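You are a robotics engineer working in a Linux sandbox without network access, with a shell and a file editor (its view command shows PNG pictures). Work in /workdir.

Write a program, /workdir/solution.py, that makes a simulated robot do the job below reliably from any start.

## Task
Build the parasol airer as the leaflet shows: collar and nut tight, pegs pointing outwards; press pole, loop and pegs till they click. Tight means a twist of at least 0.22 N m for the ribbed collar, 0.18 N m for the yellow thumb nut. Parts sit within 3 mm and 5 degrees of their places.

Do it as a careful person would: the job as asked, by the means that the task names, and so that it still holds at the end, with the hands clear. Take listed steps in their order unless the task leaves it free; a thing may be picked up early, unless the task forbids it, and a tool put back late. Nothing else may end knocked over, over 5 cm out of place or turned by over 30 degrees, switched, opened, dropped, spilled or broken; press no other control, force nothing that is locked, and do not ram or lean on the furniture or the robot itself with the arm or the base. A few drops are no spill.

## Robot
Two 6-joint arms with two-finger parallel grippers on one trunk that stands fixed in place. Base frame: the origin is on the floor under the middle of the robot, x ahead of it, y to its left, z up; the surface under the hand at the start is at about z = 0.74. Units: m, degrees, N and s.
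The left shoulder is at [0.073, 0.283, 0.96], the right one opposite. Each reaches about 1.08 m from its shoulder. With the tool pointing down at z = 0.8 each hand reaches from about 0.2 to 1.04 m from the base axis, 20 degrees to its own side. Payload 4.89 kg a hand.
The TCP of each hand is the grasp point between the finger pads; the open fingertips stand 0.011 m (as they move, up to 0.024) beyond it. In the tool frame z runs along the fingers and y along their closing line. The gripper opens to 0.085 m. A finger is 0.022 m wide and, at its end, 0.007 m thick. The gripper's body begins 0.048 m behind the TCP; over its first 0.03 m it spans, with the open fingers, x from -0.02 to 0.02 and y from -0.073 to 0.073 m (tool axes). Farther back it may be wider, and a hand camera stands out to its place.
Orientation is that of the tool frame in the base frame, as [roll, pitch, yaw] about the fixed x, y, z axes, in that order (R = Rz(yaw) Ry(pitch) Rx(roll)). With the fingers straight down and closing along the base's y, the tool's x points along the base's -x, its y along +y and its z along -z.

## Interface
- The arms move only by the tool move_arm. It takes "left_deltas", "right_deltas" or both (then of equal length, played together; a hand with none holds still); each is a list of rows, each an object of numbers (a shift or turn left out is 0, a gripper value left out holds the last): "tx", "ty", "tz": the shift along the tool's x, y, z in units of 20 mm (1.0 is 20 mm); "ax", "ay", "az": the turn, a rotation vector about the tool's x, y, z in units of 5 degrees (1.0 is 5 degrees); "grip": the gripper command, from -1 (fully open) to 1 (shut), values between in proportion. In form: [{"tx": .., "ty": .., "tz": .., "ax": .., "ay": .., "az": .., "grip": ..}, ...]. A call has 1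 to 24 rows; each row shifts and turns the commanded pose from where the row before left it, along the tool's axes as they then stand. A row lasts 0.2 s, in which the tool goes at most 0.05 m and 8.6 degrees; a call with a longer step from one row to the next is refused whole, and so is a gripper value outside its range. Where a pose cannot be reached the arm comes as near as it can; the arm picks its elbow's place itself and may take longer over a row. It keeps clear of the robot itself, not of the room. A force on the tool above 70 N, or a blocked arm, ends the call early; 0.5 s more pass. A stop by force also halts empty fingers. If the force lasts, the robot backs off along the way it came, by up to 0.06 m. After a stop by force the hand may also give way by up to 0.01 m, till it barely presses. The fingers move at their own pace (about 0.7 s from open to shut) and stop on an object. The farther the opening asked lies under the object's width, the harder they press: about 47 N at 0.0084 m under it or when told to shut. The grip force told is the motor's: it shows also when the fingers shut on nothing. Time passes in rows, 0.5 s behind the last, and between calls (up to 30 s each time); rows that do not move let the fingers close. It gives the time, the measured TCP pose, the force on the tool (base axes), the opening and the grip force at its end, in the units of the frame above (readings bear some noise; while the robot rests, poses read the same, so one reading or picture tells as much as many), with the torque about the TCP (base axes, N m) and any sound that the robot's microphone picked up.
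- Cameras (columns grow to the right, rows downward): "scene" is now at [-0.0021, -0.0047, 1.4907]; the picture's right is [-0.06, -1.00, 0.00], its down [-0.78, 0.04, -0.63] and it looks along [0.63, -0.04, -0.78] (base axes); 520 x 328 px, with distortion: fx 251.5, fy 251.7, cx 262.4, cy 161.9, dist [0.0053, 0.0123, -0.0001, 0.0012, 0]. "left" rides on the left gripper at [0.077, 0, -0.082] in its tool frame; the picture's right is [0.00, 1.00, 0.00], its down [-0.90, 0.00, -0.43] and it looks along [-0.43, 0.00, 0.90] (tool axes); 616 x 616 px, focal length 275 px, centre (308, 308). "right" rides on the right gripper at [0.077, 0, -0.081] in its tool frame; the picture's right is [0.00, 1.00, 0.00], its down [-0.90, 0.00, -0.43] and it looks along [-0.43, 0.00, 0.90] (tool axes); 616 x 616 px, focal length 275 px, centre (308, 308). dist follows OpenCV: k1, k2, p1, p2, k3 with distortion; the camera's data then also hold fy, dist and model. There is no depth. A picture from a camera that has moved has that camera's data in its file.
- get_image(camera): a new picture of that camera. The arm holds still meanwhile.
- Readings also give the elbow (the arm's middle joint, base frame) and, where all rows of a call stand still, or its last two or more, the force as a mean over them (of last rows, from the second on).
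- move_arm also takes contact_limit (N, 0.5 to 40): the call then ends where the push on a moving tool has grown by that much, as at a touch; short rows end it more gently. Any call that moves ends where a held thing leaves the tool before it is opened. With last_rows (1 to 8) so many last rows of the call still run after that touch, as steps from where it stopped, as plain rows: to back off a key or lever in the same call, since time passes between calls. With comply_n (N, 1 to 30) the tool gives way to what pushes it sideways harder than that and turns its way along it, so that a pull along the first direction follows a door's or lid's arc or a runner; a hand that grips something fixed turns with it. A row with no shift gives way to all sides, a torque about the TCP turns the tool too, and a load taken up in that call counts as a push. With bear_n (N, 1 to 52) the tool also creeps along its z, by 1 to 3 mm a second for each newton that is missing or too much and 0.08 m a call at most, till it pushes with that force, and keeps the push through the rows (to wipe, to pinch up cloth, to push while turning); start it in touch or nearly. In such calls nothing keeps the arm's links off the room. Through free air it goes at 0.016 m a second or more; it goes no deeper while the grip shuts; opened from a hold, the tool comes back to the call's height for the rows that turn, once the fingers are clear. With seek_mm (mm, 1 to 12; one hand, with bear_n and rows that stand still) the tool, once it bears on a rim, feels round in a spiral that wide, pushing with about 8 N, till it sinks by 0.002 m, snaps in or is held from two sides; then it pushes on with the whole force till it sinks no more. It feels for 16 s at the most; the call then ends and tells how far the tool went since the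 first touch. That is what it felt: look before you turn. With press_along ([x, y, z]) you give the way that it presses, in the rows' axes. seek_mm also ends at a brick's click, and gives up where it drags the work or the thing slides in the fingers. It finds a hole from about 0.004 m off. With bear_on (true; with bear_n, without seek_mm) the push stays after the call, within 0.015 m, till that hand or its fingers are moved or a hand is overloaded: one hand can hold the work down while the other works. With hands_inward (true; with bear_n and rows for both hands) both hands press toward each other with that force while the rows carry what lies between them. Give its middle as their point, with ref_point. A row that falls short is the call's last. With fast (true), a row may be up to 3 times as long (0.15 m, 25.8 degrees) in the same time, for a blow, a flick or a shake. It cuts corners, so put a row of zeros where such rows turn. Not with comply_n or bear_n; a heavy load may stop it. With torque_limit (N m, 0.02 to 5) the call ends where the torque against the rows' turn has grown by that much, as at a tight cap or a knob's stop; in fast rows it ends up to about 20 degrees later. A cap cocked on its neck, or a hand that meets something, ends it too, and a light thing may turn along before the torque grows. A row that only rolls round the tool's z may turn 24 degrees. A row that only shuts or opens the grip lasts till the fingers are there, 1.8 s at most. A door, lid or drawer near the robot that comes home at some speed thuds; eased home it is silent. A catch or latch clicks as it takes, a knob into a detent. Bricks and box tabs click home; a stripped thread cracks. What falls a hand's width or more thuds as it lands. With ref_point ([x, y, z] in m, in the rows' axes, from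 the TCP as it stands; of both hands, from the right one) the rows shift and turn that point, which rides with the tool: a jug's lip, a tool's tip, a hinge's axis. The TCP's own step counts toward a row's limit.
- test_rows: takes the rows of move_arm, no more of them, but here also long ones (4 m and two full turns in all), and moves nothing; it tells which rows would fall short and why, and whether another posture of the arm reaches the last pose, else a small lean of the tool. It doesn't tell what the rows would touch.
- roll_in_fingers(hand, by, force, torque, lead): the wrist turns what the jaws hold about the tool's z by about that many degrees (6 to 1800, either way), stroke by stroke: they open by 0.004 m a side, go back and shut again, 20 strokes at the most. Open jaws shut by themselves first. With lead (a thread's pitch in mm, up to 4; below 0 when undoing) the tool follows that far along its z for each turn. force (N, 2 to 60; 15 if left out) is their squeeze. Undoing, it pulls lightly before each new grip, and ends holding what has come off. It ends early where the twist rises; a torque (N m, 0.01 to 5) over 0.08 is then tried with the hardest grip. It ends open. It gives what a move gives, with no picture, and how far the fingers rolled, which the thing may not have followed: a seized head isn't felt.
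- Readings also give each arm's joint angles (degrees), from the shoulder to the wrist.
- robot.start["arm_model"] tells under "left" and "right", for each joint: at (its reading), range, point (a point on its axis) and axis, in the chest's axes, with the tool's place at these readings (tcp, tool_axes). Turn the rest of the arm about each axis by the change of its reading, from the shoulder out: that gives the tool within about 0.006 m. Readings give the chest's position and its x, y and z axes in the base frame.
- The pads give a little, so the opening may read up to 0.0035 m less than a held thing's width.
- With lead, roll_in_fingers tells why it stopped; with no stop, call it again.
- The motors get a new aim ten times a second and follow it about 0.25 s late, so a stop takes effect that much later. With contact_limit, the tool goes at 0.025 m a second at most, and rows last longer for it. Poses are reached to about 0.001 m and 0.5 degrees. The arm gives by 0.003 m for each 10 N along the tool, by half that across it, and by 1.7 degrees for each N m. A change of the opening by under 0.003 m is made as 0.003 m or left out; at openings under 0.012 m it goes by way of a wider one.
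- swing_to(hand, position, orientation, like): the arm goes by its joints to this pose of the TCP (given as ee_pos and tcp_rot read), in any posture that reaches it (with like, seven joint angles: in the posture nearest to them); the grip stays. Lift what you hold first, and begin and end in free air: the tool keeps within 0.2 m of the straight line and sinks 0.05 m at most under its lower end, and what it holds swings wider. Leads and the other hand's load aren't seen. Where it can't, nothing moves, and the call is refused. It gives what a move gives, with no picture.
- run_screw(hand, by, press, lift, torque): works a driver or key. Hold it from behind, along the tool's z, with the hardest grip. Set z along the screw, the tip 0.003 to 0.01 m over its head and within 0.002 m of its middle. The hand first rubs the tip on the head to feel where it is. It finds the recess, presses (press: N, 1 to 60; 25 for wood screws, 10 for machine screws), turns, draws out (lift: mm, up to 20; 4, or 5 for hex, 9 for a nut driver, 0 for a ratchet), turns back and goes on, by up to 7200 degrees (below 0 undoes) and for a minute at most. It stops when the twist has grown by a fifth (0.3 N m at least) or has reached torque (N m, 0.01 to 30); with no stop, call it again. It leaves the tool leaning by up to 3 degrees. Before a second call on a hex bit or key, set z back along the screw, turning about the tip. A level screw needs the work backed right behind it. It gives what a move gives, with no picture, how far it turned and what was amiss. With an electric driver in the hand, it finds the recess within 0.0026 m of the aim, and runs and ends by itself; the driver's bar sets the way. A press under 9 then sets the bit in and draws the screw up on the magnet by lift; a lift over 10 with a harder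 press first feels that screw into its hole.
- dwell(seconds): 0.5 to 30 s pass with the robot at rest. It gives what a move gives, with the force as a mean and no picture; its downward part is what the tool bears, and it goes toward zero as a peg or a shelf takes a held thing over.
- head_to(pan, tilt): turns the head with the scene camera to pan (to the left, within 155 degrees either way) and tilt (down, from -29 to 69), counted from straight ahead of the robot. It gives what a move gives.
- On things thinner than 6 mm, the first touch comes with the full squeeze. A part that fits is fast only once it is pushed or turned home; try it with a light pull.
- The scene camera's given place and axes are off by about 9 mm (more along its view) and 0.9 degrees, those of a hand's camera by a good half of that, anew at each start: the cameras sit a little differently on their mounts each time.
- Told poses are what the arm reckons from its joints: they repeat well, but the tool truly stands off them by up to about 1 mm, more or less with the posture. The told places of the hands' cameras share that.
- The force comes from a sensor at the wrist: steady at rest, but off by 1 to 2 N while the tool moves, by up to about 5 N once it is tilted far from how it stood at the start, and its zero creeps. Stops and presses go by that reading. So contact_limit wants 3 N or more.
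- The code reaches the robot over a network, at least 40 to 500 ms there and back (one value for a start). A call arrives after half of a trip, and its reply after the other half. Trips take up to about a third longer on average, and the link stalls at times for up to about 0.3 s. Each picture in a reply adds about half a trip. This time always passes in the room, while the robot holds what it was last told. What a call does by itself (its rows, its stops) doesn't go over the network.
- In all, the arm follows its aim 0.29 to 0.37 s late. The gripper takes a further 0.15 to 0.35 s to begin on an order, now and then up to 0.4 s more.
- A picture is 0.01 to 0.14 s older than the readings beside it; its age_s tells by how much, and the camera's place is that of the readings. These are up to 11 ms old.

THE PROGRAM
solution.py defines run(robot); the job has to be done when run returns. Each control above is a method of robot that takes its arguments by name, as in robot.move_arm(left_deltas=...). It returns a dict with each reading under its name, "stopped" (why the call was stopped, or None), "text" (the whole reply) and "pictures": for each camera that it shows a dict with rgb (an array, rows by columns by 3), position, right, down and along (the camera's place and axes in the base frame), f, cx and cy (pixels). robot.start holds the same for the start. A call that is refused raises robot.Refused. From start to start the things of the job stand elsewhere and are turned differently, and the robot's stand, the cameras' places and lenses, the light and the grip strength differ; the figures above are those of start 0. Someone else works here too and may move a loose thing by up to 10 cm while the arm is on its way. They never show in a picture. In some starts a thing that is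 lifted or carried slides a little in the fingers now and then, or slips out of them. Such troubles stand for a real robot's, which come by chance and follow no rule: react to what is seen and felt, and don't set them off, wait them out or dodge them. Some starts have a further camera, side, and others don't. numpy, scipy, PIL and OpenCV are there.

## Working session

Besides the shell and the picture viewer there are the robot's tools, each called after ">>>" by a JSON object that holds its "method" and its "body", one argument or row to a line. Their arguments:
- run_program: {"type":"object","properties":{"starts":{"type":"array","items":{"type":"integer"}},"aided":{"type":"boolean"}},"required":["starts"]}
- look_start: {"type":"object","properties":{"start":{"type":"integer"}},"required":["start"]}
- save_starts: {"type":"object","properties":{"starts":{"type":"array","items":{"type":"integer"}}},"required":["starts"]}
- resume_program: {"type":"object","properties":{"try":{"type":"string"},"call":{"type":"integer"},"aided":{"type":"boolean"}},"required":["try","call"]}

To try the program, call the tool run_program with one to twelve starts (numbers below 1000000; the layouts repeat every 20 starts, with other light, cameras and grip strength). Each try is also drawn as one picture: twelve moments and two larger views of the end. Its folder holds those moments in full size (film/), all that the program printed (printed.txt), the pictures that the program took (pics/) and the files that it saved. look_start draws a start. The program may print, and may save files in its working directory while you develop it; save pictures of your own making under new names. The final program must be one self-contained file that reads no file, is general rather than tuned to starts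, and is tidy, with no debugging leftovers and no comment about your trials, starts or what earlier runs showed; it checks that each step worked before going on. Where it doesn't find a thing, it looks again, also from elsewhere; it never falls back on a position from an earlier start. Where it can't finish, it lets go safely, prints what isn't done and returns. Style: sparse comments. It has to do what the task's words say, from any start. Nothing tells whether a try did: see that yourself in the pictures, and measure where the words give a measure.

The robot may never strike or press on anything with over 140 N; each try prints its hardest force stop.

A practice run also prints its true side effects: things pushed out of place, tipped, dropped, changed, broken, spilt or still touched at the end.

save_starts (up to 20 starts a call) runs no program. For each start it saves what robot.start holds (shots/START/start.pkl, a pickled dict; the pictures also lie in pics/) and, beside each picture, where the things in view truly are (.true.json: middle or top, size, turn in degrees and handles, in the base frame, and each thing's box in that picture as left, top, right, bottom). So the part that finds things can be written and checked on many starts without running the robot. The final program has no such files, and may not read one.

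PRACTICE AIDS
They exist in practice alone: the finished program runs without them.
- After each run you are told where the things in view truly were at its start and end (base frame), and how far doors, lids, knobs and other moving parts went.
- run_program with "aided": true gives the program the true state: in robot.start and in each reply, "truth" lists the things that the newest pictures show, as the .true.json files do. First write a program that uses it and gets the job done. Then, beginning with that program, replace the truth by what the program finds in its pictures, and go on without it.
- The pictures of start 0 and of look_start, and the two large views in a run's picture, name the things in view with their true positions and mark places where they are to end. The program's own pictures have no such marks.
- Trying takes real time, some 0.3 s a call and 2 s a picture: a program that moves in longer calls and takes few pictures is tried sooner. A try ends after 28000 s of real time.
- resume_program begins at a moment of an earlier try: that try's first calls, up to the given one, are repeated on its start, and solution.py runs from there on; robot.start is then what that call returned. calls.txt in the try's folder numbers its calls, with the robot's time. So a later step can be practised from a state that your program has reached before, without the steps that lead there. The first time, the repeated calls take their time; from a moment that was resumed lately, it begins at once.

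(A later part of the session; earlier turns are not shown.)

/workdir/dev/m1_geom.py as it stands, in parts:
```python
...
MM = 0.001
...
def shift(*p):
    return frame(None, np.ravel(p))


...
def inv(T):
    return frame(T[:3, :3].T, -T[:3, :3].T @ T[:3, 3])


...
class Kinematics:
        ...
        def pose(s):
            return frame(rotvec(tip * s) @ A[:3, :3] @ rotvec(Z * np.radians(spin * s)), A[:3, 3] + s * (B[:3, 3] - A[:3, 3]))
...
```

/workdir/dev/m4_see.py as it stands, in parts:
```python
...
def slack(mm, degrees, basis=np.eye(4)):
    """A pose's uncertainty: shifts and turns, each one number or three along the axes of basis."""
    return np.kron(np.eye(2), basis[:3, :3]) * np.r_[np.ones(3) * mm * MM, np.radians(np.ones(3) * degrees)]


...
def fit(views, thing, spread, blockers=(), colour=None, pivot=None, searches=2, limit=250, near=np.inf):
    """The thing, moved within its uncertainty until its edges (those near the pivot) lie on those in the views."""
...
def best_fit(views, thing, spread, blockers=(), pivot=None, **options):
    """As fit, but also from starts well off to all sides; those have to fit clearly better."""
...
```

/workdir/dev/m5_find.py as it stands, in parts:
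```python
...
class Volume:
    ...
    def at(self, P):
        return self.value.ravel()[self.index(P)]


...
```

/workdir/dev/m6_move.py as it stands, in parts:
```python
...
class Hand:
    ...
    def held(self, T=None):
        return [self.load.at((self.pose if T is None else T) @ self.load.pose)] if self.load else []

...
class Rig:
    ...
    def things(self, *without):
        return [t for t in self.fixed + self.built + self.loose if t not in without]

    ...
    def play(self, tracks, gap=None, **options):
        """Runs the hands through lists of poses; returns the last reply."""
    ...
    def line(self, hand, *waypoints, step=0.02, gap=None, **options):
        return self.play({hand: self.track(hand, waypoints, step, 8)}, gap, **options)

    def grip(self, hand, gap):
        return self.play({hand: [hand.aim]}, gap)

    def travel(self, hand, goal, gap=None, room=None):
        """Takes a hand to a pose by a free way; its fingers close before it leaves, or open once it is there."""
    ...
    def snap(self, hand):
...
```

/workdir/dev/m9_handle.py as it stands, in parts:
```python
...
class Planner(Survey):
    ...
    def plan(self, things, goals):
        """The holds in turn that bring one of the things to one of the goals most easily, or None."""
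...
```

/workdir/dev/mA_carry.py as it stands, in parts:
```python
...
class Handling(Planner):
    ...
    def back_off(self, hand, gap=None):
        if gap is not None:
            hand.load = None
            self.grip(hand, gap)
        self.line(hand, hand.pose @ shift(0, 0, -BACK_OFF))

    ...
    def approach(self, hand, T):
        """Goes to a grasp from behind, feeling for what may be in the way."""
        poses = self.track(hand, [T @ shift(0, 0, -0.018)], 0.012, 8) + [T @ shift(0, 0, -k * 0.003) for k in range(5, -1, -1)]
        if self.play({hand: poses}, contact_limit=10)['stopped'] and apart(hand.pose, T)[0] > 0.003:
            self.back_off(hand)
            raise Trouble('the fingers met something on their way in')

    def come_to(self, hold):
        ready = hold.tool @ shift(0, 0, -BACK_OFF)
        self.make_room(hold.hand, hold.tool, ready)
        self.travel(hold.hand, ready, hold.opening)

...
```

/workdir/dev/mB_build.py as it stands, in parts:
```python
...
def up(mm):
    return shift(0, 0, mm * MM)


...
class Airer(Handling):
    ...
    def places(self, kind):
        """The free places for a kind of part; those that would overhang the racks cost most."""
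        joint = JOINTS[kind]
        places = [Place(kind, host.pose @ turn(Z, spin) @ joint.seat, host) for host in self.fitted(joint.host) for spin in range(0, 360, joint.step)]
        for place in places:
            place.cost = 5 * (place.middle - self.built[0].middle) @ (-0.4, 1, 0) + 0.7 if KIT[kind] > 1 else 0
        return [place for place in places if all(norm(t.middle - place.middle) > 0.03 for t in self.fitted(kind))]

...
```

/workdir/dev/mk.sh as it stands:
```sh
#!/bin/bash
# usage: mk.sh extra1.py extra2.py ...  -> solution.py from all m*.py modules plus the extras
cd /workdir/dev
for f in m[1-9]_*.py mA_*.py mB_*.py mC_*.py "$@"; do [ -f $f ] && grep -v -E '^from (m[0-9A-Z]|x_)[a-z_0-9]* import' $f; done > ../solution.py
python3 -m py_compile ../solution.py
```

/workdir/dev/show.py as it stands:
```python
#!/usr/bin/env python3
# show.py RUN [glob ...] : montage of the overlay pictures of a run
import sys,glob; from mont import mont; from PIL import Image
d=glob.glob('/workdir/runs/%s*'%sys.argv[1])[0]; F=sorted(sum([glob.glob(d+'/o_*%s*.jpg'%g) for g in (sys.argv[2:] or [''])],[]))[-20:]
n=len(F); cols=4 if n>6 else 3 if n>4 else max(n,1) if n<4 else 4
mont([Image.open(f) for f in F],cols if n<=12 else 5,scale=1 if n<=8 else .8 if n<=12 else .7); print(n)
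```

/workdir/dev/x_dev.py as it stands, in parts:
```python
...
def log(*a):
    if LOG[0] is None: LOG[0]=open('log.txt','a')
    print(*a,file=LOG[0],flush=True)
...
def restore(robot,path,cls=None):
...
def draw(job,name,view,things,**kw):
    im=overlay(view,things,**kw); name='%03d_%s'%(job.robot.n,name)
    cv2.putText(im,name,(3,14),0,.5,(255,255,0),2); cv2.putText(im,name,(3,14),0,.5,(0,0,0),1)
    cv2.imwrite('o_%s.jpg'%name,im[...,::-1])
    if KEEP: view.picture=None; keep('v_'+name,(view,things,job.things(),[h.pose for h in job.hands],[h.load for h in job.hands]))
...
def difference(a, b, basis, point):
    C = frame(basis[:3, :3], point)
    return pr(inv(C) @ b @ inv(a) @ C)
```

```bash
cd /workdir; for r in 024_start24 024_start30 024_start32 024_start33 023_start23 023_start29 023_start20 023_start25; do echo == $r; grep -n -A12 "^pre gasket" runs/$r/log.txt | grep -E "pre gasket|g5[0-9]\.|held gasket" | cut -c1-150 | head -12; done
```

```text
== 024_start24
35:pre gasket (-0.8 -1.0 -0.1) (0.1 0.2 -0.0) 0.65 165
37-#40 t84 n1  R p(-100.7 -345.4 31.4) e(-0.2 -0.2 0.6) 0.1 F(-1 0 0) M(-0.07 -0.08 0.00) g56.8/2 
38-#41 t86 n7 contact_limit=15 R p(-100.5 -345.7 63.4) e(-0.0 -0.5 0.6) 0.1 F(-0 0 -1) M(-0.08 -0.06 -0.01) g55.9/0 
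39-#42 t89 n11  R p(33.2 8.8 91.6) e(0.2 0.7 -0.6) 0.1 F(-1 -0 -1) M(0.01 -0.15 0.00) g55.9/0 
40-#44 t91 n3  R p(-0.9 -1.1 82.6) e(-0.1 -0.1 0.4) 0.1 F(-0 1 0) M(-0.10 -0.07 0.01) g55.9/0 
41-held gasket (-1.3 0.1 -0.4) (-0.1 -5.9 -0.0) 0.21 155
44-#46 t95 n10  R p(-10.3 -259.8 55.3) e(-0.0 0.2 0.4) 0.3 F(-0 1 -0) M(-0.12 -0.03 0.00) g55.9/0 
45-#47 t97 n8 contact_limit=5 R p(-10.0 -260.0 21.5) e(0.3 -0.0 -0.4) 0.3 F(-1 1 0) M(-0.10 -0.12 0.01) g55.9/0 
75:pre gasket (-1.2 -1.0 -0.1) (0.3 0.6 0.0) 0.72 161
77-#75 t148 n1  R p(-100.8 -345.7 31.5) e(-0.2 0.0 0.7) 0.4 F(-0 0 -0) M(-0.07 -0.06 0.01) g58.0/5 
78-#76 t149 n7 contact_limit=15 R p(-100.7 -345.4 44.6) e(-0.1 0.3 -18.2) 0.3 F(-0 0 -0) M(-0.03 -0.05 -0.01) g55.9/0 row 3 (right hand): the held thi
79-#77 t150 swing_to position=[ 0.64 -0.44  0.79] orientation=[-179.7   -0.1  179.8] R p(-100.7 -345.4 44.7) e(-0.1 0.3 -18.1) 0.4 F(-0 0 -0) M(-0.04 
== 024_start30
59:pre gasket (-1.2 -0.1 -0.0) (0.1 -0.1 0.0) 0.57 169
61-#55 t138 n1  R p(-100.9 -341.8 31.5) e(-0.4 0.7 0.7) 0.3 F(-0 0 1) M(-0.02 -0.01 0.03) g57.5/5 
62-#56 t139 n7 contact_limit=15 R p(-101.0 -341.7 47.6) e(-0.5 0.8 -15.2) 0.3 F(-0 0 -0) M(-0.02 -0.06 0.02) g56.1/0 row 3 (right hand): the held thin
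63-#57 t140 swing_to position=[ 0.63 -0.28  0.8 ] orientation=[-180.    -0.2 -135.2] R p(-101.0 -341.8 47.3) e(-0.5 0.7 -15.5) 0.3 F(-0 0 -0) M(0.00 -
66-#58 t143 n6  R p(9.4 -280.2 55.1) e(-0.4 -0.2 0.2) 0.2 F(-0 -0 -0) M(0.00 -0.07 0.02) g56.1/0 
67-#59 t146 n8 contact_limit=5 R p(10.1 -280.3 22.3) e(0.3 -0.3 0.4) 0.1 F(-0 0 1) M(-0.02 -0.01 0.01) g56.1/0 
128:pre gasket (-0.1 0.2 -0.1) (0.3 0.1 0.0) 0.64 150
130-#109 t245 n1  R p(-100.9 -340.6 30.9) e(0.3 0.8 0.1) 0.2 F(-0 0 1) M(-0.03 -0.03 0.03) g58.0/7 
131-#110 t246 n7 contact_limit=15 R p(-101.0 -340.6 44.0) e(0.2 0.8 -18.8) 0.2 F(-0 -0 -0) M(0.01 -0.02 0.01) g56.1/0 row 3 (right hand): the held thi
132-#111 t247 swing_to position=[ 0.63 -0.28  0.79] orientation=[179.9  -0.1 105. ] R p(-100.9 -340.6 44.0) e(0.3 0.8 -18.8) 0.2 F(-0 -0 -0) M(0.02 -0
135-#112 t250 n10  R p(9.6 -279.9 54.9) e(-0.2 0.1 0.0) 0.2 F(-0 0 0) M(-0.04 -0.07 0.02) g56.1/0 
136-#113 t253 n8 contact_limit=5 R p(9.6 -280.0 21.5) e(-0.2 0.0 -0.4) 0.1 F(-0 0 1) M(-0.06 -0.04 0.03) g56.1/0 
== 024_start32
35:pre gasket (-0.4 -0.1 0.0) (0.4 -0.1 -0.0) 0.56 167
37-#40 t92 n1  R p(-100.1 -343.9 31.1) e(0.1 0.2 0.2) 0.1 F(-1 0 0) M(-0.03 -0.08 0.03) g56.8/1 
38-#41 t95 n7 contact_limit=15 R p(-100.6 -343.8 62.7) e(-0.4 0.3 -0.2) 0.1 F(0 0 -1) M(-0.02 0.01 0.00) g56.8/1 
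39-#42 t98 n11  R p(33.5 9.5 91.7) e(-0.3 0.6 -0.5) 0.1 F(-0 0 -0) M(-0.01 -0.07 0.00) g56.8/1 
40-#44 t100 n3  R p(0.4 -0.2 82.1) e(0.4 -0.1 -0.1) 0.2 F(0 0 -0) M(-0.06 0.03 0.01) g56.8/1 
41-held gasket (0.1 -0.0 0.4) (0.0 0.0 -0.0) 0.60 156
43-#46 t103 n9 contact_limit=7 R p(-0.2 0.9 56.5) e(-0.1 -0.1 -0.1) 0.1 F(-0 0 1) M(-0.03 0.02 0.02) g56.8/0 
== 024_start33
35:pre gasket (-0.9 -0.7 -0.1) (0.3 0.8 0.0) 0.62 156
37-#40 t91 n1  R p(-100.3 -344.8 31.5) e(0.2 0.0 0.8) 0.1 F(0 0 1) M(-0.05 0.03 0.01) g56.8/1 
38-#41 t93 n7 contact_limit=15 R p(-100.6 -344.6 62.8) e(-0.1 0.2 0.1) 0.1 F(0 1 -0) M(-0.12 0.05 -0.01) g56.8/1 
39-#42 t96 n11  R p(33.2 9.2 91.8) e(0.0 0.6 -0.4) 0.1 F(-0 -0 0) M(0.02 -0.02 -0.01) g56.8/1 
40-#44 t98 n3  R p(0.1 -0.1 81.9) e(0.7 0.3 -0.3) 0.1 F(0 1 0) M(-0.08 0.07 0.00) g56.8/1 
41-held gasket (0.4 -0.0 0.2) (-0.1 -1.3 -0.0) 0.54 157
43-#46 t101 n9 contact_limit=7 R p(0.3 0.7 56.3) e(-0.2 0.3 -0.0) 0.3 F(-0 -0 1) M(0.02 0.00 0.02) g56.8/1 
== 023_start23
35:pre gasket (-0.0 -0.8 -0.1) (0.2 1.3 0.0) 0.47 151
37-#40 t80 n1  R p(-99.8 -344.9 29.9) e(-0.1 -0.3 -0.8) 0.2 F(1 -0 0) M(0.06 0.17 0.01) g56.6/4 
38-#41 t82 n7 contact_limit=15 R p(-99.8 -344.9 62.5) e(-0.1 -0.3 -0.2) 0.2 F(1 0 -1) M(-0.01 0.19 -0.02) g55.9/0 
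39-#42 t86 n11  R p(32.9 10.8 92.7) e(-0.7 -0.2 0.5) 0.2 F(2 -1 1) M(0.09 0.23 0.00) g55.9/0 
40-#44 t87 n3  R p(-0.4 2.4 83.0) e(-0.2 0.4 0.8) 0.4 F(1 -1 0) M(0.14 0.10 -0.01) g55.9/0 
41-held gasket (-0.8 -0.1 -0.7) (-3.0 -5.1 0.1) 0.17 156
44-#46 t90 n9  R p(-50.1 -260.2 54.8) e(-0.1 -0.2 -0.1) 0.2 F(1 -0 -0) M(0.09 0.17 0.00) g55.9/0 
45-#47 t92 n8 contact_limit=5 R p(-49.7 -260.0 21.4) e(0.3 -0.0 -0.5) 0.2 F(1 -0 0) M(0.08 0.09 0.01) g55.9/0 
== 023_start29
35:pre gasket (-1.0 -0.9 -0.1) (0.3 1.1 0.0) 0.53 153
37-#40 t90 n1  R p(-100.7 -344.9 31.1) e(-0.3 0.2 0.4) 0.3 F(-0 0 0) M(-0.02 -0.05 0.02) g56.8/0 
38-#41 t92 n7 contact_limit=15 R p(-100.8 -345.1 63.1) e(-0.4 -0.0 0.4) 0.4 F(-0 0 1) M(0.01 -0.02 0.00) g56.8/1 
39-#42 t95 n11  R p(33.6 10.4 92.1) e(0.2 -0.3 -0.0) 0.3 F(-0 -0 1) M(0.00 -0.04 0.01) g56.8/0 
40-#44 t97 n3  R p(-0.3 1.2 81.9) e(0.1 -0.4 -0.2) 0.4 F(-0 1 0) M(-0.09 -0.06 0.00) g56.8/1 
41-held gasket (-0.1 -0.0 -0.1) (-0.2 -1.7 -0.0) 0.46 157
43-#46 t100 n10 contact_limit=7 R p(0.1 0.4 55.5) e(-0.2 -0.0 -0.5) 0.5 F(-0 1 1) M(0.01 -0.04 -0.01) g56.8/1 
== 023_start20
== 023_start25
35:pre gasket (-0.1 -0.7 -0.0) (0.3 0.2 0.0) 0.69 174
37-#40 t84 n1  R p(-99.9 -344.7 30.6) e(-0.3 -0.3 -0.2) 0.1 F(-0 -0 0) M(0.01 -0.01 -0.01) g56.9/1 
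38-#41 t86 n7 contact_limit=15 R p(-99.7 -344.4 62.5) e(-0.1 0.0 -0.3) 0.1 F(0 -0 -0) M(0.02 0.01 -0.01) g56.9/1 
39-#42 t89 n11  R p(33.6 9.4 91.6) e(-0.1 0.4 -0.5) 0.1 F(0 0 0) M(-0.04 0.01 -0.03) g56.9/1 
40-#44 t90 n3  R p(-0.3 0.5 81.7) e(-0.2 0.6 -0.4) 0.2 F(0 -0 0) M(0.04 0.02 0.00) g56.9/1 
41-held gasket (-0.1 -0.0 0.3) (0.1 -0.0 0.0) 0.64 157
43-#46 t93 n9 contact_limit=7 R p(-0.5 0.6 56.8) e(-0.8 0.0 0.4) 0.2 F(0 1 2) M(-0.10 0.06 -0.01) g56.9/0 
```

```bash
cd /workdir; cut -c1-210 runs/025_start24/log.txt | grep -vE "n(1[0-9]|[2-9]) contact_limit=10|swing_to" | head -40; grep -n "gasket" runs/024_start30/log.txt | head -30 | cut -c1-160
```

```text
#36 t76 n7  R p(-100.0 -344.7 81.2) e(-0.3 -0.5 0.3) 0.3 F(-1 1 -0) M(-0.11 -0.16 -0.01) g13.9/0 
#37 t78 n1  R p(-99.8 -344.2 81.4) e(-0.1 -0.0 0.5) 0.3 F(-1 1 -0) M(-0.09 -0.11 -0.02) g74.0/0 
#38 t79 n1  R p(-99.8 -344.2 81.4) e(-0.1 -0.0 0.5) 0.3 F(-1 1 -0) M(-0.16 -0.13 -0.01) g74.0/0 
#41 t84 n1  R p(-100.6 -345.4 31.5) e(0.1 -0.4 0.6) 0.3 F(-1 0 0) M(-0.04 -0.11 0.00) g56.8/2 
#42 t86 n7  R p(-100.8 -345.5 38.0) e(-0.1 -0.5 0.1) 0.3 F(-0 0 -1) M(-0.05 -0.07 -0.01) g55.9/0 
#43 t88 n6  R p(-100.8 -345.4 63.2) e(-0.1 -0.4 0.3) 0.3 F(-0 0 -1) M(-0.07 -0.04 -0.01) g55.9/0 
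TRY 56 0 50 0 grip 56.8/2 lifted 55.9/0 support 0.13 (3.2 1.4 2.4) (3.3 4.4 0.1)
#45 t91 n8  R p(-100.1 -344.8 33.2) e(0.6 0.2 1.3) 0.2 F(0 2 2) M(-0.04 -0.16 0.01) g56.4/1 
#46 t92 n1  R p(-100.2 -344.9 32.8) e(0.5 0.1 0.9) 0.1 F(-0 0 -0) M(-0.09 -0.08 0.00) g73.3/0 
#47 t94 n6  R p(-99.6 -344.9 83.4) e(0.7 -0.1 0.6) 0.0 F(-1 1 -1) M(-0.11 -0.09 0.00) g73.3/0 
#48 t96 n5  R p(-99.3 -343.9 81.4) e(0.4 0.3 0.5) 0.2 F(-0 0 -0) M(-0.04 -0.08 0.00) g73.3/0 
#51 t101 n1  R p(-99.9 -345.1 31.1) e(0.2 0.3 0.2) 0.1 F(-1 0 0) M(-0.06 -0.10 0.00) g57.1/5 
#52 t102 n7  R p(-100.0 -345.2 36.6) e(0.1 0.2 -1.3) 12.4 F(-1 1 -0) M(-0.16 -0.09 -0.01) g55.3/0 row 6 (right hand): the held thing left the tool; the commanded pose is now the measured one
#54 t105 n6  R p(-99.9 -345.3 61.8) e(0.1 -0.1 0.1) 0.0 F(-1 1 -1) M(-0.10 -0.12 -0.02) g55.3/0 
TRY 55 0 50 0 grip 57.1/5 lifted 55.3/0 support 0.14 (3.4 -2.1 -0.0) (1.2 -1.5 -0.1)
#56 t108 n8  R p(-99.5 -345.3 34.6) e(0.6 0.1 2.7) 0.2 F(-1 0 6) M(-0.10 -0.06 0.06) g55.6/1 
#57 t110 n1  R p(-99.6 -345.3 34.7) e(0.5 0.1 2.8) 0.2 F(-0 0 0) M(-0.05 -0.07 0.00) g73.6/0 
#58 t112 n5  R p(-99.8 -345.4 84.5) e(-0.3 -0.2 -0.2) 0.1 F(-1 0 -1) M(-0.05 -0.14 -0.03) g73.6/0 
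#59 t113 n5  R p(-99.5 -344.5 80.7) e(0.2 -0.3 -0.2) 0.1 F(-0 0 -1) M(-0.08 -0.07 -0.01) g73.6/0 
#62 t118 n1  R p(-100.6 -344.6 30.6) e(-0.1 -0.4 -0.3) 0.2 F(-1 0 0) M(-0.08 -0.13 0.00) g58.0/4 
#63 t120 n7  R p(-100.7 -344.4 35.2) e(-0.2 -0.2 -2.7) 22.7 F(-1 1 2) M(-0.07 -0.06 0.01) g54.1/0 row 4 (right hand): the held thing left the tool; the commanded pose is now the measured one
#65 t124 n6  R p(-100.4 -344.4 60.0) e(0.3 0.0 -0.3) 0.0 F(-1 1 -1) M(-0.13 -0.11 -0.02) g57.1/0 
TRY 56 1.3 50 0 grip 58.0/4 lifted 57.1/0 support 0.13 (2.0 -0.4 2.0) (-6.6 2.6 -0.2)
#67 t126 n8  R p(-99.7 -344.8 32.4) e(0.4 0.7 0.5) 0.3 F(-0 3 2) M(-0.01 -0.12 0.03) g57.6/1 
#68 t128 n1  R p(-99.5 -345.4 31.7) e(0.6 0.1 -0.2) 0.3 F(-1 1 -1) M(-0.11 -0.10 0.00) g73.6/0 
#69 t130 n5  R p(-99.7 -345.3 82.3) e(-0.3 0.3 0.6) 0.0 F(-0 0 -1) M(-0.09 -0.07 -0.01) g73.6/0 
#70 t131 n5  R p(-99.6 -344.5 81.0) e(0.1 -0.3 0.1) 0.2 F(-0 0 -1) M(-0.01 -0.03 -0.01) g73.6/0 
#73 t136 n1  R p(-101.8 -343.9 31.3) e(0.2 -0.5 0.4) 0.2 F(0 -2 0) M(-0.10 -0.09 0.00) g57.6/6 
#74 t138 n7  R p(-101.8 -343.5 36.0) e(0.2 -0.1 -1.9) 12.3 F(0 0 -0) M(-0.01 0.02 0.00) g55.6/0 row 6 (right hand): the held thing left the tool; the commanded pose is now the measured one
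#76 t141 n6  R p(-101.7 -343.5 60.9) e(0.1 0.1 -0.2) 0.0 F(-0 0 -1) M(-0.06 -0.09 -0.01) g55.6/0 
TRY 55 1.3 50 0 grip 57.6/6 lifted 55.6/0 support 0.13 (2.7 -2.1 -1.2) (2.1 -2.7 -0.1)
#78 t144 n8  R p(-101.4 -343.8 32.4) e(0.3 0.9 0.5) 0.3 F(0 3 2) M(0.02 -0.09 0.03) g55.9/1 
#79 t145 n1  R p(-101.4 -344.5 31.4) e(0.3 0.2 -0.5) 0.3 F(-0 0 0) M(-0.01 -0.05 0.00) g74.0/0 
#80 t147 n5  R p(-101.6 -344.7 80.9) e(-0.1 -0.1 -0.5) 0.0 F(-1 -0 -1) M(0.01 -0.11 -0.02) g74.0/0 
#81 t149 n5  R p(-99.6 -344.0 80.4) e(0.1 0.2 -0.5) 0.3 F(-1 0 -0) M(-0.05 -0.10 0.00) g74.0/0 
#84 t154 n1  R p(-99.1 -343.1 30.9) e(-0.6 0.6 0.0) 0.3 F(-1 1 0) M(-0.09 -0.09 0.00) g56.8/8 
#85 t156 n7  R p(-98.5 -343.9 35.8) e(0.0 -0.2 -2.1) 10.6 F(-1 0 -0) M(-0.07 -0.15 -0.02) g54.1/0 row 6 (right hand): the held thing left the tool; the commanded pose is now the measured one
#87 t158 n6  R p(-98.7 -343.6 60.8) e(-0.3 0.1 -0.2) 0.0 F(-1 0 -1) M(-0.07 -0.12 -0.01) g54.1/0 
TRY 54 -1.3 50 0 grip 56.8/8 lifted 54.1/0 support 0.13 (3.8 3.0 0.5) (-0.2 -2.5 -0.4)
#89 t161 n8  R p(-98.9 -342.5 31.5) e(-0.0 -0.0 -0.4) 0.2 F(-1 0 -1) M(-0.08 -0.17 -0.01) g54.1/0 
56:plan gasket (-99.1 -342.5 10.0) (-0.0 -0.0 -0.0) right 0.30 w57 o73 (-99.1 -342.5 30.8) (-180.0 0.0 -135.0) | right 0.79 w57 o67 (-0.1 1.0 42.1) (180.0 0.0 -
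59:pre gasket (-1.2 -0.1 -0.0) (0.1 -0.1 0.0) 0.57 169
64:TROUBLE Trouble('the gasket slipped in the fingers') 
80:again gasket (10.1 -280.0 0.0) (-0.0 -0.0 -30.0) 0.50 -> 0.00 seen 854 moved 2.0
81:found gasket ['(-100.7 -341.6 10.0) (-0.0 -0.0 -0.0) 0.46']
92:again gasket (-100.9 -341.7 10.0) (-0.0 -0.0 -0.0) 0.46 -> 0.54 seen 771 moved 0.2
124:plan gasket (-100.9 -341.7 10.0) (-0.0 -0.0 -0.0) right 0.32 w57 o73 (-100.9 -341.7 30.8) (180.0 0.0 105.0) | right 0.81 w57 o67 (-0.1 1.0 42.1) (180.0 -0.0
128:pre gasket (-0.1 0.2 -0.1) (0.3 0.1 0.0) 0.64 150
133:TROUBLE Trouble('the gasket slipped in the fingers') 
149:again gasket (9.9 -279.9 0.0) (-0.0 0.0 90.0) 0.50 -> 0.00 seen 854 moved 2.0
150:found gasket ['(-99.8 -341.6 10.0) (-0.0 -0.0 0.0) 0.51']
160:again gasket (-100.0 -341.5 10.0) (-0.0 -0.0 0.0) 0.51 -> 0.53 seen 781 moved 0.3
161:plan gasket (-100.0 -341.5 10.0) (-0.0 -0.0 0.0) right 0.32 w57 o73 (-100.0 -341.5 30.8) (-180.0 -0.0 -105.0) | right 0.79 w57 o67 (-0.1 1.0 42.1) (-180.0 0
164:pre gasket (0.1 -0.6 0.0) (0.0 0.1 -0.0) 0.58 174
169:TROUBLE Trouble('the gasket slipped in the fingers') 
185:again gasket (10.0 -279.9 0.0) (0.0 -0.0 -60.0) 0.50 -> 0.00 seen 854 moved 2.0
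186:found gasket ['(-99.1 -341.7 10.0) (-0.0 -0.0 0.0) 0.48']
196:again gasket (-99.6 -341.6 10.0) (-0.0 -0.0 0.0) 0.48 -> 0.51 seen 778 moved 0.5
197:plan gasket (-99.6 -341.6 10.0) (-0.0 -0.0 0.0) right 0.34 w57 o73 (-99.6 -341.6 30.8) (-180.0 -0.0 -90.0) | right 0.80 w57 o67 (-0.1 1.0 42.1) (-180.0 0.0 
200:pre gasket (0.1 -0.3 0.1) (0.7 0.1 0.0) 0.60 173
206:held gasket (-3.0 0.1 -1.1) (-0.0 -1.9 3.0) 0.20 155
207:TROUBLE Trouble('the gasket is not held as it was') 
223:again gasket (30.0 -300.0 0.0) (0.0 -0.0 -89.9) 0.50 -> 0.00 seen 855 moved 2.0
224:found gasket ['(-99.3 -341.8 10.0) (-0.0 -0.0 0.0) 0.48']
236:plan gasket (-99.3 -341.8 10.0) (-0.0 -0.0 0.0) right 0.39 w57 o73 (-99.3 -341.8 30.8) (-180.0 -0.0 -90.0) | right 0.79 w57 o67 (-0.1 1.0 42.1) (-180.0 0.0 
240:pre gasket (-0.1 -0.3 0.0) (0.2 0.1 -0.0) 0.62 173
246:held gasket (0.6 0.0 -0.0) (-0.5 -1.4 -0.0) 0.55 153
256:gasket at 0.7
261:gasket at 0.6
```

```bash
cd /workdir/dev; cat m6_move.py
```

```text
from m5_find import *


# ---------------------------------------------------------------- moving the hands

class Trouble(Exception):
    """A step did not work out; it may be tried again."""


class Hand:
    CHAIN = np.vstack([np.linspace(*np.eye(6)[k:k + 2], n) for k, n in enumerate((4, 4, 5, 12, 12))])
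    RADII = np.repeat((0.048, 0.058, 0.06, 0.058, 0.07), (4, 4, 5, 12, 12))

    def __init__(self, start, name):
        self.name, self.side = name, 1 if name == 'left' else -1
        self.arm = Kinematics(start['arm_model'][name], np.array(start['chest position']))
        self.offset, self.load = np.zeros(3), None
        self.read(start)
        self.aim = self.pose
        picture = start['pictures'][name]
        self.told = self.mount = inv(self.pose) @ frame(camera_axes(picture), picture['position'])

    def read(self, reply):
        R = Rotation.from_euler('xyz', reply[self.name + '_tcp_rot'], degrees=True).as_matrix()
        self.pose = frame(R, reply[self.name + '_ee_pos'] + self.offset)
        self.gap, self.squeeze = reply[self.name + '_finger_gap'], reply[self.name + '_grip_force']
        self.force, self.moment = np.array(reply[self.name + '_ft_force']), np.array(reply[self.name + '_moment'])

    def body(self, T=None, gap=None):
        T = self.pose if T is None else T
        return [Thing('hand', T, gripper(self.gap if gap is None else gap)), Thing('hand', T, CAMERA_HOUSING)]

    def held(self, T=None):
        return [self.load.at((self.pose if T is None else T) @ self.load.pose)] if self.load else []

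    def links(self, T, anyhow=False):
        """Balls (x, y, z, radius) that cover the arm from the wrist to the shoulder; None where the arm should not go."""
        q = self.arm.solve(T) if anyhow else self.arm.posture(T)
        if q is None:
            return np.zeros((0, 4)) if anyhow else None
        balls = self.CHAIN @ [apply(T, -0.16 * Z), q['w'], q['p5'], q['p4'], q['elbow'], self.arm.shoulder]
        tool = apply(T, [(0, 0, 0), (0, 0, -0.06), (0.03, 0, -0.12)])
        if not anyhow and np.min(norm(balls[13:, None] - tool) - self.RADII[13:, None]) < 0.085:
            return None
        return np.column_stack([balls, self.RADII])


class Room:
    """What a hand has to keep clear of."""
    FAR, GRID = 0.02, (280, 440, 130)
    BERTH = dict(leaflet=0.004, hand=0.004)

    def __init__(self, things, board, balls=np.zeros((0, 4))):
        self.board, self.balls = board, balls
        parts = [lifted(apply(t.pose, t.shape.points), self.BERTH.get(t.kind, 0)) for t in things]
        self.points = np.float32(np.vstack(parts + [lifted(apply(board.pose, BOARD_EDGE), 0)]))
        self.tree, self.columns = cKDTree(self.points[::5, :3]), self.points[np.argsort(self.points[:, 1])].T.copy()
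        self.filled = np.zeros(self.GRID, bool)
        self.filled.flat[self.cells(self.points[:, :3])] = True
        self.filled[[0, -1]] = self.filled[:, [0, -1]] = self.filled[..., -1] = False

    def cells(self, P):
        cells = ((P - np.float32(self.board.pose[:3, 3] - (0.35, 0.55, 0.02))) * 400).astype(np.int32)
        return np.ravel_multi_index(cells.T, self.GRID, mode='clip')

    def surely_blocks(self, T, gap):
        """A quick first test of a gripper's pose."""
        body = gripper(gap)
        if self.floor(apply(T, body.hull)) < 0.5 * MM:
            return True
        inside = np.vstack([body.points[::3] - 2 * MM * body.skin[::3, 3:], CAMERA_HOUSING.points[::3]])
        return self.filled.ravel()[self.cells(apply(T, inside))].any()

    def floor(self, P):
        local = apply(inv(self.board.pose), P)
        over = self.board.shape.distance(local * [1, 1, 0]) < 0.002
        return np.min(local[:, 2] + np.where(over, 0, 9 * MM))

    def around(self, thing):
        """The points near a thing, in its own axes, and the berth that each wants."""
        corners, back = apply(thing.pose, thing.shape.hull), np.float32(inv(thing.pose))
        low, high = np.float32(corners.min(0) - self.FAR), np.float32(corners.max(0) + self.FAR)
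        x, y, z, _ = near = self.columns[:, slice(*np.searchsorted(self.columns[1], (low[1], high[1])))]
        near = near[:, (x > low[0]) & (x < high[0]) & (z > low[2]) & (z < high[2])]
        P = back[:3, :3] @ near[:3] + back[:3, 3:]
        inside = np.all((P > thing.shape.hull.min(0)[:, None] - self.FAR) & (P < thing.shape.hull.max(0)[:, None] + self.FAR), 0)
        return P[:, inside].T, near[3, inside]

    def gap_to(self, thing):
        least = min(self.FAR, self.floor(apply(thing.pose, thing.shape.hull)))
        if np.all(self.tree.query(apply(thing.pose, thing.shape.centres), distance_upper_bound=0.3)[0] > thing.shape.radii + 0.035):
            return least
        P, berth = self.around(thing)
        if thing.kind == 'hand':
            berth = berth + 3 * MM * (P[:, 2] < -0.03)
        return np.min(thing.shape.distance(P) - berth, initial=least)

    def clearance(self, hand, T, gap):
        balls = hand.links(T)
        if balls is None:
            return -1
        least = min(np.min(self.tree.query(balls[:, :3], distance_upper_bound=0.12)[0] - balls[:, 3]),
                    np.min(balls[:, 2] - balls[:, 3]) - self.board.pose[2, 3]) - 0.008
        own = np.vstack([balls, lifted(apply(T, [(0, 0, -0.02), (0, 0, -0.07), (0.05, 0, -0.1), (0, 0, -0.12)]), 0.06)])
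        least = np.min(norm(own[:, None, :3] - self.balls[:, :3]) - own[:, None, 3] - self.balls[:, 3] - 0.015, initial=least)
        for thing in hand.body(T, gap):
            if least > -0.004:
                least = min(least, self.gap_to(thing))
        return least


class Route:
    """Finds free ways for a hand at an opening, with what it holds."""

    def __init__(self, hand, room, gap, load):
        self.hand, self.room, self.gap, self.load = hand, room, gap, load
        self.ends, self.known, self.berth = [], {}, 0.008
        self.random = np.random.default_rng(0)

    def gaps(self, T):
        return np.array([self.room.clearance(self.hand, T, self.gap),
                         self.room.gap_to(self.load.at(T @ self.load.pose)) if self.load else Room.FAR])

    def free(self, A, B):
        """Whether the straight way is free; near its ends a way may be as tight as they are."""
        key = A.tobytes(), B.tobytes(), self.berth
            pose, length, degrees = self.hand.arm.between(A, B)
            s, span, free = 0, max(length + 0.15 * np.radians(degrees), 1e-6), True
            while free and s < 1:
                T = pose(s)
                need = np.min([np.maximum(at, -0.004) - 0.001 + 15 * self.berth * norm(T[:3, 3] - E[:3, 3]) for E, at in self.ends], 0)
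                gaps = self.gaps(T)
                free, s = np.all(gaps >= np.minimum(need, self.berth)), s + max(gaps.min(), 0.004) / span
            self.known[key] = free

    def raised(self, T, z, back=0.0):
        T = T @ shift(0, 0, -back)
        return shift(0, 0, max(0, z - T[2, 3])) @ T

    def way_out(self, T):
        """Poses from T on, the last of them with open air above it."""
        sky, paths = self.room.board.pose[2, 3] + 0.3, [[T]]
        if self.free(T, self.raised(T, sky)):
            return [T]
        for _ in range(260):
            path = paths[int(len(paths) * self.random.random() ** 0.4)]
            A, size = path[-1], self.random.choice([0.006, 0.015, 0.03])
            step = size * (self.random.normal(size=3) * [1, 1, 0.5] + 0.5 * Z - self.random.random() * A[:3, 2])
            B = shift(step) @ A @ frame(rotvec(self.random.normal(size=3) * size * self.random.choice([0, 5])))
            if self.free(A, B):
                paths.append(path + [B])
                if self.free(B, self.raised(B, sky)):
                    return paths[-1]
        return None

    def way_over(self, start, goal):
        ways = [[]]
        for z, back in itertools.product(min(start[2, 3], goal[2, 3]) + np.arange(0.03, 0.46, 0.035), (0, 0.05)):
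            a, b = self.raised(start, z, back), self.raised(goal, z, back)
            ways += [[a], [b], [a, b], [a, pointing_down((a[:3, 3] + b[:3, 3]) / 2), b]]
            for _ in range(3):
                middle = self.hand.arm.between(a, b)[0](self.random.uniform(0.2, 0.8))
                ways.append([a, shift(self.random.uniform([-0.2, -0.2, 0], [0.08, 0.2, 0.05])) @ middle, b])
        for way in sorted(([start, *way, goal] for way in ways),
                          key=lambda w: sum(norm(b[:3, 3] - a[:3, 3]) + 0.02 for a, b in zip(w, w[1:]))):
            if all(self.free(a, b) for a, b in zip(way, way[1:])):
                return way
        return None

    def leads_out(self, T):
        self.ends, self.berth = [(T, self.gaps(T))], 0.004
        return self.way_out(T) is not None

    def find(self, start, goal):
        """Waypoints from start to goal, or None."""
        self.ends = [(T, self.gaps(T)) for T in (start, goal)]
        if self.free(start, goal):
            return [goal]
        for self.berth in (0.008, 0.004, 0.004):
            out = self.way_out(start)
            back = out and self.way_out(goal)
            over = back and self.way_over(out[-1], back[-1])
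            if over:
                way, k = out[:-1] + over + back[-2::-1], 0
                while k < len(way) - 2:
                    far = next(j for j in range(len(way) - 1, k, -1) if self.free(way[k], way[j]) or j == k + 1)
                    way, k = way[:k + 1] + way[far:], k + 1
                return way[1:]
        log('no route', [e[1] for e in self.ends], pr(start), pr(goal))
        return None


class Rig:
    """The robot's two hands and what they know of the table."""

    def __init__(self, robot):
        self.robot = robot
        self.left, self.right = self.hands = [Hand(robot.start, name) for name in ('left', 'right')]
        self.board, self.fixed, self.loose, self.built = None, [], [], []
        self.clicked, self.spot, self.failed = False, None, []
        self.random = np.random.default_rng(0)

    def other(self, hand):
        return self.right if hand is self.left else self.left

    def things(self, *without):
        return [t for t in self.fixed + self.built + self.loose if t not in without]

    def room(self, hand):
        other = self.other(hand)
        return Room(self.things() + other.body() + other.held(), self.board, other.links(other.pose, True))

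    def call(self, control, **arguments):
        try:
            reply = getattr(self.robot, control)(**arguments)
        except self.robot.Refused as refusal:
            raise Trouble(f'{control} was refused: {refusal}')
        for hand in self.hands:
            hand.read(reply)
        self.clicked |= 'snap' in reply['text']
        for hand in self.hands:
            if hand.load and hand.name + '_deltas' in arguments and 'left the tool' in (reply['stopped'] or ''):
                self.rest(hand)
                self.spot = hand.held()[0].middle
                raise Trouble(f'the {hand.load.kind} slipped in the fingers')
        return reply

    def play(self, tracks, gap=None, **options):
        """Runs the hands through lists of poses; returns the last reply."""
        count = max(map(len, tracks.values()))
        for k in range(0, count, 24):
            rows = {}
            for hand, poses in tracks.items():
                part = (poses + poses[-1:] * count)[k:min(k + 24, count)]
                rows[hand.name + '_deltas'], hand.aim = rows_along(hand.aim, part), part[-1]
                if gap is not None and k == 0:
                    rows[hand.name + '_deltas'][0]['grip'] = float(np.clip(1 - 2 * gap / OPEN, -1, 1))
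            reply = self.call('move_arm', **rows, **options)
            if reply['stopped'] or 'bear_n' in options:
                for hand in tracks:
                    self.rest(hand)
                break
        return reply

    def rest(self, hand):
        """Makes the pose that a hand has its commanded one."""
        self.call('swing_to', hand=hand.name, position=(hand.pose[:3, 3] - hand.offset).tolist(),
                  orientation=Rotation.from_matrix(hand.pose[:3, :3]).as_euler('xyz', degrees=True).tolist())
        hand.aim = hand.pose

    def track(self, hand, waypoints, step, degrees):
        poses, A = [], hand.aim if apart(hand.aim, hand.pose)[0] < 0.002 else hand.pose
        for B in waypoints:
            pose, length, spin = hand.arm.between(A, B)
            poses += [pose(s) for s in eased(max(length / step, spin / degrees))]
            A = B
        return poses

    def line(self, hand, *waypoints, step=0.02, gap=None, **options):
        return self.play({hand: self.track(hand, waypoints, step, 8)}, gap, **options)

    def grip(self, hand, gap):
        return self.play({hand: [hand.aim]}, gap)

    def travel(self, hand, goal, gap=None, room=None):
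        """Takes a hand to a pose by a free way; its fingers close before it leaves, or open once it is there."""
        if gap is not None and gap < hand.gap - 0.002:
            self.grip(hand, gap)
        way = Route(hand, room or self.room(hand), hand.gap, hand.load).find(hand.aim, goal)
        if way is None:
            raise Trouble(f'no free way for the {hand.name} hand')
        step, degrees = (0.045, 13) if hand.load else (0.07, 20)
        reply = self.play({hand: self.track(hand, way, step, degrees)}, fast=True)
        if not reply['stopped'] and apart(hand.pose, goal)[0] > 0.002:
            reply = self.play({hand: [goal] * 3})
        distance, degrees = apart(hand.pose, goal)
        if reply['stopped'] or distance > 0.004 or degrees > 4:
            self.rest(hand)
            raise Trouble(f'the {hand.name} hand did not arrive')
        if gap is not None and gap > hand.gap + 0.002:
            self.grip(hand, gap)

    def make_room(self, hand, *poses):
        """Parks the other hand as far out as these poses of a hand need."""
        idle = self.other(hand)
        parked = idle.side * (idle.aim[1, 3] - self.board.pose[1, 3])
        for out in (0.42, 0.52, 0.62, 0.7):
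            goal = pointing_down(apply(self.board.pose, (-0.1, idle.side * out, 0.27)))
            room = Room(idle.body(goal), self.board, idle.links(goal, True))
            if out > parked - 0.02 and not any(-1 < room.clearance(hand, shift(0, 0, z) @ T, OPEN) < 0.019
                                               for T in (hand.aim, *poses) for z in (0.07, 0.14, 0.22)):
                break
        if apart(idle.aim, goal)[0] > 0.01:
            self.travel(idle, goal)

    def snap(self, hand):
        picture = self.robot.get_image(camera=hand.name)['pictures'][hand.name]
        tool = frame(camera_axes(picture) @ hand.told[:3, :3].T, hand.pose[:3, 3])
        view = View(picture, tool @ hand.mount, hand.body()[:1] + self.other(hand).body())
        view.picture = picture
        if self.board:
            view.grey = grey_of(view, self.board)
        return view


def looking_at(hand, point, distance, yaw, slant):
    """The tool pose that puts the camera at a distance from a point, slant degrees off the vertical."""
    T = pointing_down((0, 0, 0), yaw, slant - 13.5)
    return shift(point + distance * apply(turn(Z, yaw) @ turn(Y, -slant), Z) - apply(T, hand.mount[:3, 3])) @ T
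```

```bash
cd /workdir/dev; cat > e5.py <<'EOF'
@guarded
def run(robot):
    job=restore(robot,'/workdir/runs/024_start24/ck_035.pkl',Job)
    thing=next(t for t in job.loose if t.kind=='gasket'); hold=job.plan([thing],job.places('gasket'))[0]; hand=hold.hand
    job.come_to(hold)
    def G(): return '%.1f/%.0f'%(hand.gap*1000,hand.squeeze)
    for mode,ask,dz in (('steps',56,0),('fast',52,0),('fast',54.5,0),('fast',48,0),('rising',55,-7),('steps',53,-3),('fast',56,0),('fast',52,-3)):
        job.travel(hand,hold.tool@shift(0,0,-.05),hold.opening)
        view=job.snap(hand); seen=fit([view],thing,slack((1.5,1.5,.3),(1,1,3)),job.things(thing))
        T=shift((seen.middle-thing.middle)*(1,1,0))@up(dz)@hold.tool
        job.approach(hand,T); out=[]
        if mode=='rising':
            job.grip(hand,.061); out.append(G())
            job.play({hand:[up(k*2)@T for k in range(1,9)]},ask*MM); out.append(G())
        else:
            job.grip(hand,ask*MM); out.append(G())
        if mode=='steps':
            for k in range(1,8):
                r=job.play({hand:[up(k)@T]}); out.append('%.1f:%s'%((hand.pose-T)[2,3]*1000,G()))
                if k in(2,4): draw(job,'step',job.snap(hand),[],box=(308,330,150))
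        if mode=='fast':
            job.play({hand:[up(60)@T]*2},fast=True); out.append(G())
        job.line(hand,up(60)@T,step=.012); out.append(G())
        if ask<53:
            draw(job,'sq',job.snap(hand),[],box=(308,330,150))
            job.grip(hand,.0555); out.append(G())
        view=job.snap(hand); held=thing.at(hand.pose@inv(T)@seen.pose); s=best_fit([view],held,slack(1.5,3),[])
        log('TRY',mode,ask,dz,' '.join(out),'support %.2f'%s.support,difference(held.pose,s.pose,hand.pose,held.middle))
        draw(job,'try',view,[s],box=(308,330,150))
        if s.support>.3:
            job.line(hand,up(12)@T); job.line(hand,up(.5)@T,step=.005,contact_limit=5); job.back_off(hand,hold.opening)
        else: job.grip(hand,hold.opening)
EOF
./mk.sh x_dev.py e5.py; grep -n "def up" m*.py
```

```text
mB_build.py:6:def up(mm):
```

>>> {"method": "resume_program", "body": {
  "try": "024_start24",
  "call": 35
}}

```text
start 24: the program ran to its end; ended at 183 s after 94 calls; force stops 0; side effects: none; picture: runs/026_start24/film.png
truly, at the start (base frame, m): drip dish middle [0.77, -0.385, 0.758], turned -90.0 degrees; dish gasket middle [0.635, -0.435, 0.761], turned -90.0 degrees; slotted hub middle [0.575, -0.255, 0.76], turned -90.0 degrees; airer arm middle [0.775, 0.272, 0.77], turned 0.0 degrees; airer arm middle [0.775, 0.235, 0.77], turned 0.0 degrees; airer arm middle [0.775, 0.198, 0.77], turned 0.0 degrees; airer arm middle [0.775, 0.161, 0.77], turned 0.0 degrees; airer arm middle [0.566, 0.151, 0.755], turned 109.0 degrees; airer arm middle [0.775, 0.087, 0.77], turned 0.0 degrees; clamp disc middle [0.567, -0.34, 0.761], turned -90.0 degrees; ribbed collar middle [0.695, -0.231, 0.757], turned 15.0 degrees; six-sided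 pole middle [0.57, -0.093, 0.769], turned 97.0 degrees; clip-on peg middle [0.672, 0.196, 0.754], turned 48.0 degrees; clip-on peg middle [0.627, 0.236, 0.795], turned -180.0 degrees; clip-on peg middle [0.678, 0.27, 0.756], turned -164.0 degrees; clip-on peg middle [0.602, 0.128, 0.757], turned -26.0 degrees
truly, at the end (base frame, m): drip dish middle [0.734, -0.091, 0.776], turned -97.0 degrees; dish gasket middle [0.634, -0.437, 0.763], turned -88.0 degrees; slotted hub middle [0.574, -0.255, 0.76], turned -90.0 degrees; airer arm middle [0.775, 0.272, 0.77], turned 0.0 degrees; airer arm middle [0.775, 0.235, 0.77], turned 0.0 degrees; airer arm middle [0.775, 0.198, 0.77], turned 0.0 degrees; airer arm middle [0.775, 0.161, 0.77], turned 0.0 degrees; airer arm middle [0.566, 0.151, 0.755], turned 109.0 degrees; airer arm middle [0.775, 0.087, 0.77], turned 0.0 degrees; clamp disc middle [0.566, -0.34, 0.761], turned -90.0 degrees; ribbed collar middle [0.694, -0.231, 0.757], turned 14.0 degrees; six-sided pole middle [0.57, -0.093, 0.769], turned 97.0 degrees; clip-on peg middle [0.672, 0.196, 0.754], turned 47.0 degrees; clip-on peg middle [0.627, 0.236, 0.795], turned -180.0 degrees; clip-on peg middle [0.678, 0.27, 0.756], turned -164.0 degrees; clip-on peg middle [0.602, 0.128, 0.757], turned -26.0 degrees
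```

```bash
cd /workdir; grep -E "^TRY|Trace|Error" runs/026_start24/log.txt; grep -B6 "^TRY" runs/026_start24/log.txt | grep -E "left the" | cut -c1-120; cd dev; python3 show.py 026_start24
```

```text
TRY steps 56 0 56.8/3 1.4:56.8/3 2.3:56.8/2 3.4:55.9/0 4.3:55.9/0 5.7:55.9/0 6.5:55.9/0 7.6:55.9/0 55.9/0 support 0.05 (-1.7 2.0 -0.8) (0.0 1.0 0.2)
TRY fast 52 0 56.8/16 52.0/0 52.0/0 55.9/0 support 0.03 (0.4 0.1 0.2) (-0.0 -0.4 0.0)
TRY fast 54.5 0 56.8/5 55.3/0 55.3/0 support 0.05 (-1.2 -2.7 -1.3) (0.2 2.3 -0.4)
TRY fast 48 0 56.8/29 47.9/0 47.9/0 55.9/0 support 0.05 (-3.1 -1.6 0.1) (0.3 0.1 0.1)
TRY rising 55 -7 60.9/0 55.3/0 55.3/0 support 0.08 (-0.5 -3.2 -0.5) (7.0 1.9 0.1)
TRY steps 53 -3 56.8/12 1.1:56.8/12 2.4:55.6/8 3.1:55.9/8 4.4:55.6/6 5.5:55.6/7 6.7:53.2/1 6.8:53.2/1 53.2/0 support 0.08 (0.0 -4.1 -0.4) (0.2 1.0 -0.2)
TRY fast 56 0 56.8/2 55.9/0 55.9/0 support 0.05 (-1.7 1.9 -0.8) (0.0 1.2 0.2)
TRY fast 52 -3 56.4/15 52.0/0 52.0/0 55.9/0 support 0.05 (-2.0 2.7 -0.8) (-0.0 1.4 0.2)
#58 t101 n2  R p(-100.7 -345.7 91.8) e(-0.4 -0.1 0.9) 0.2 F(-1 1 -1) M(-0.12 -0.08 0.00) g52.0/0 row 2 (right hand): the
#69 t114 n2  R p(-100.5 -345.8 91.2) e(-0.1 0.1 0.3) 0.1 F(-1 0 -1) M(-0.08 -0.19 0.00) g55.3/0 row 2 (right hand): the 
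#78 t124 n2  R p(-101.4 -345.8 90.9) e(-0.6 0.1 0.0) 0.2 F(-1 0 -1) M(-0.08 -0.16 -0.02) g47.9/0 row 2 (right hand): the
#105 t155 n1  R p(-101.1 -346.0 34.7) e(-0.2 -0.0 0.8) 0.2 F(-1 0 1) M(-0.07 -0.14 -0.02) g53.2/1 row 1 (right hand): th
#123 t178 n2  R p(-101.4 -347.1 88.1) e(0.2 -0.4 0.2) 0.2 F(-1 -0 -1) M(0.02 -0.14 -0.01) g52.0/0 row 2 (right hand): th
15
```

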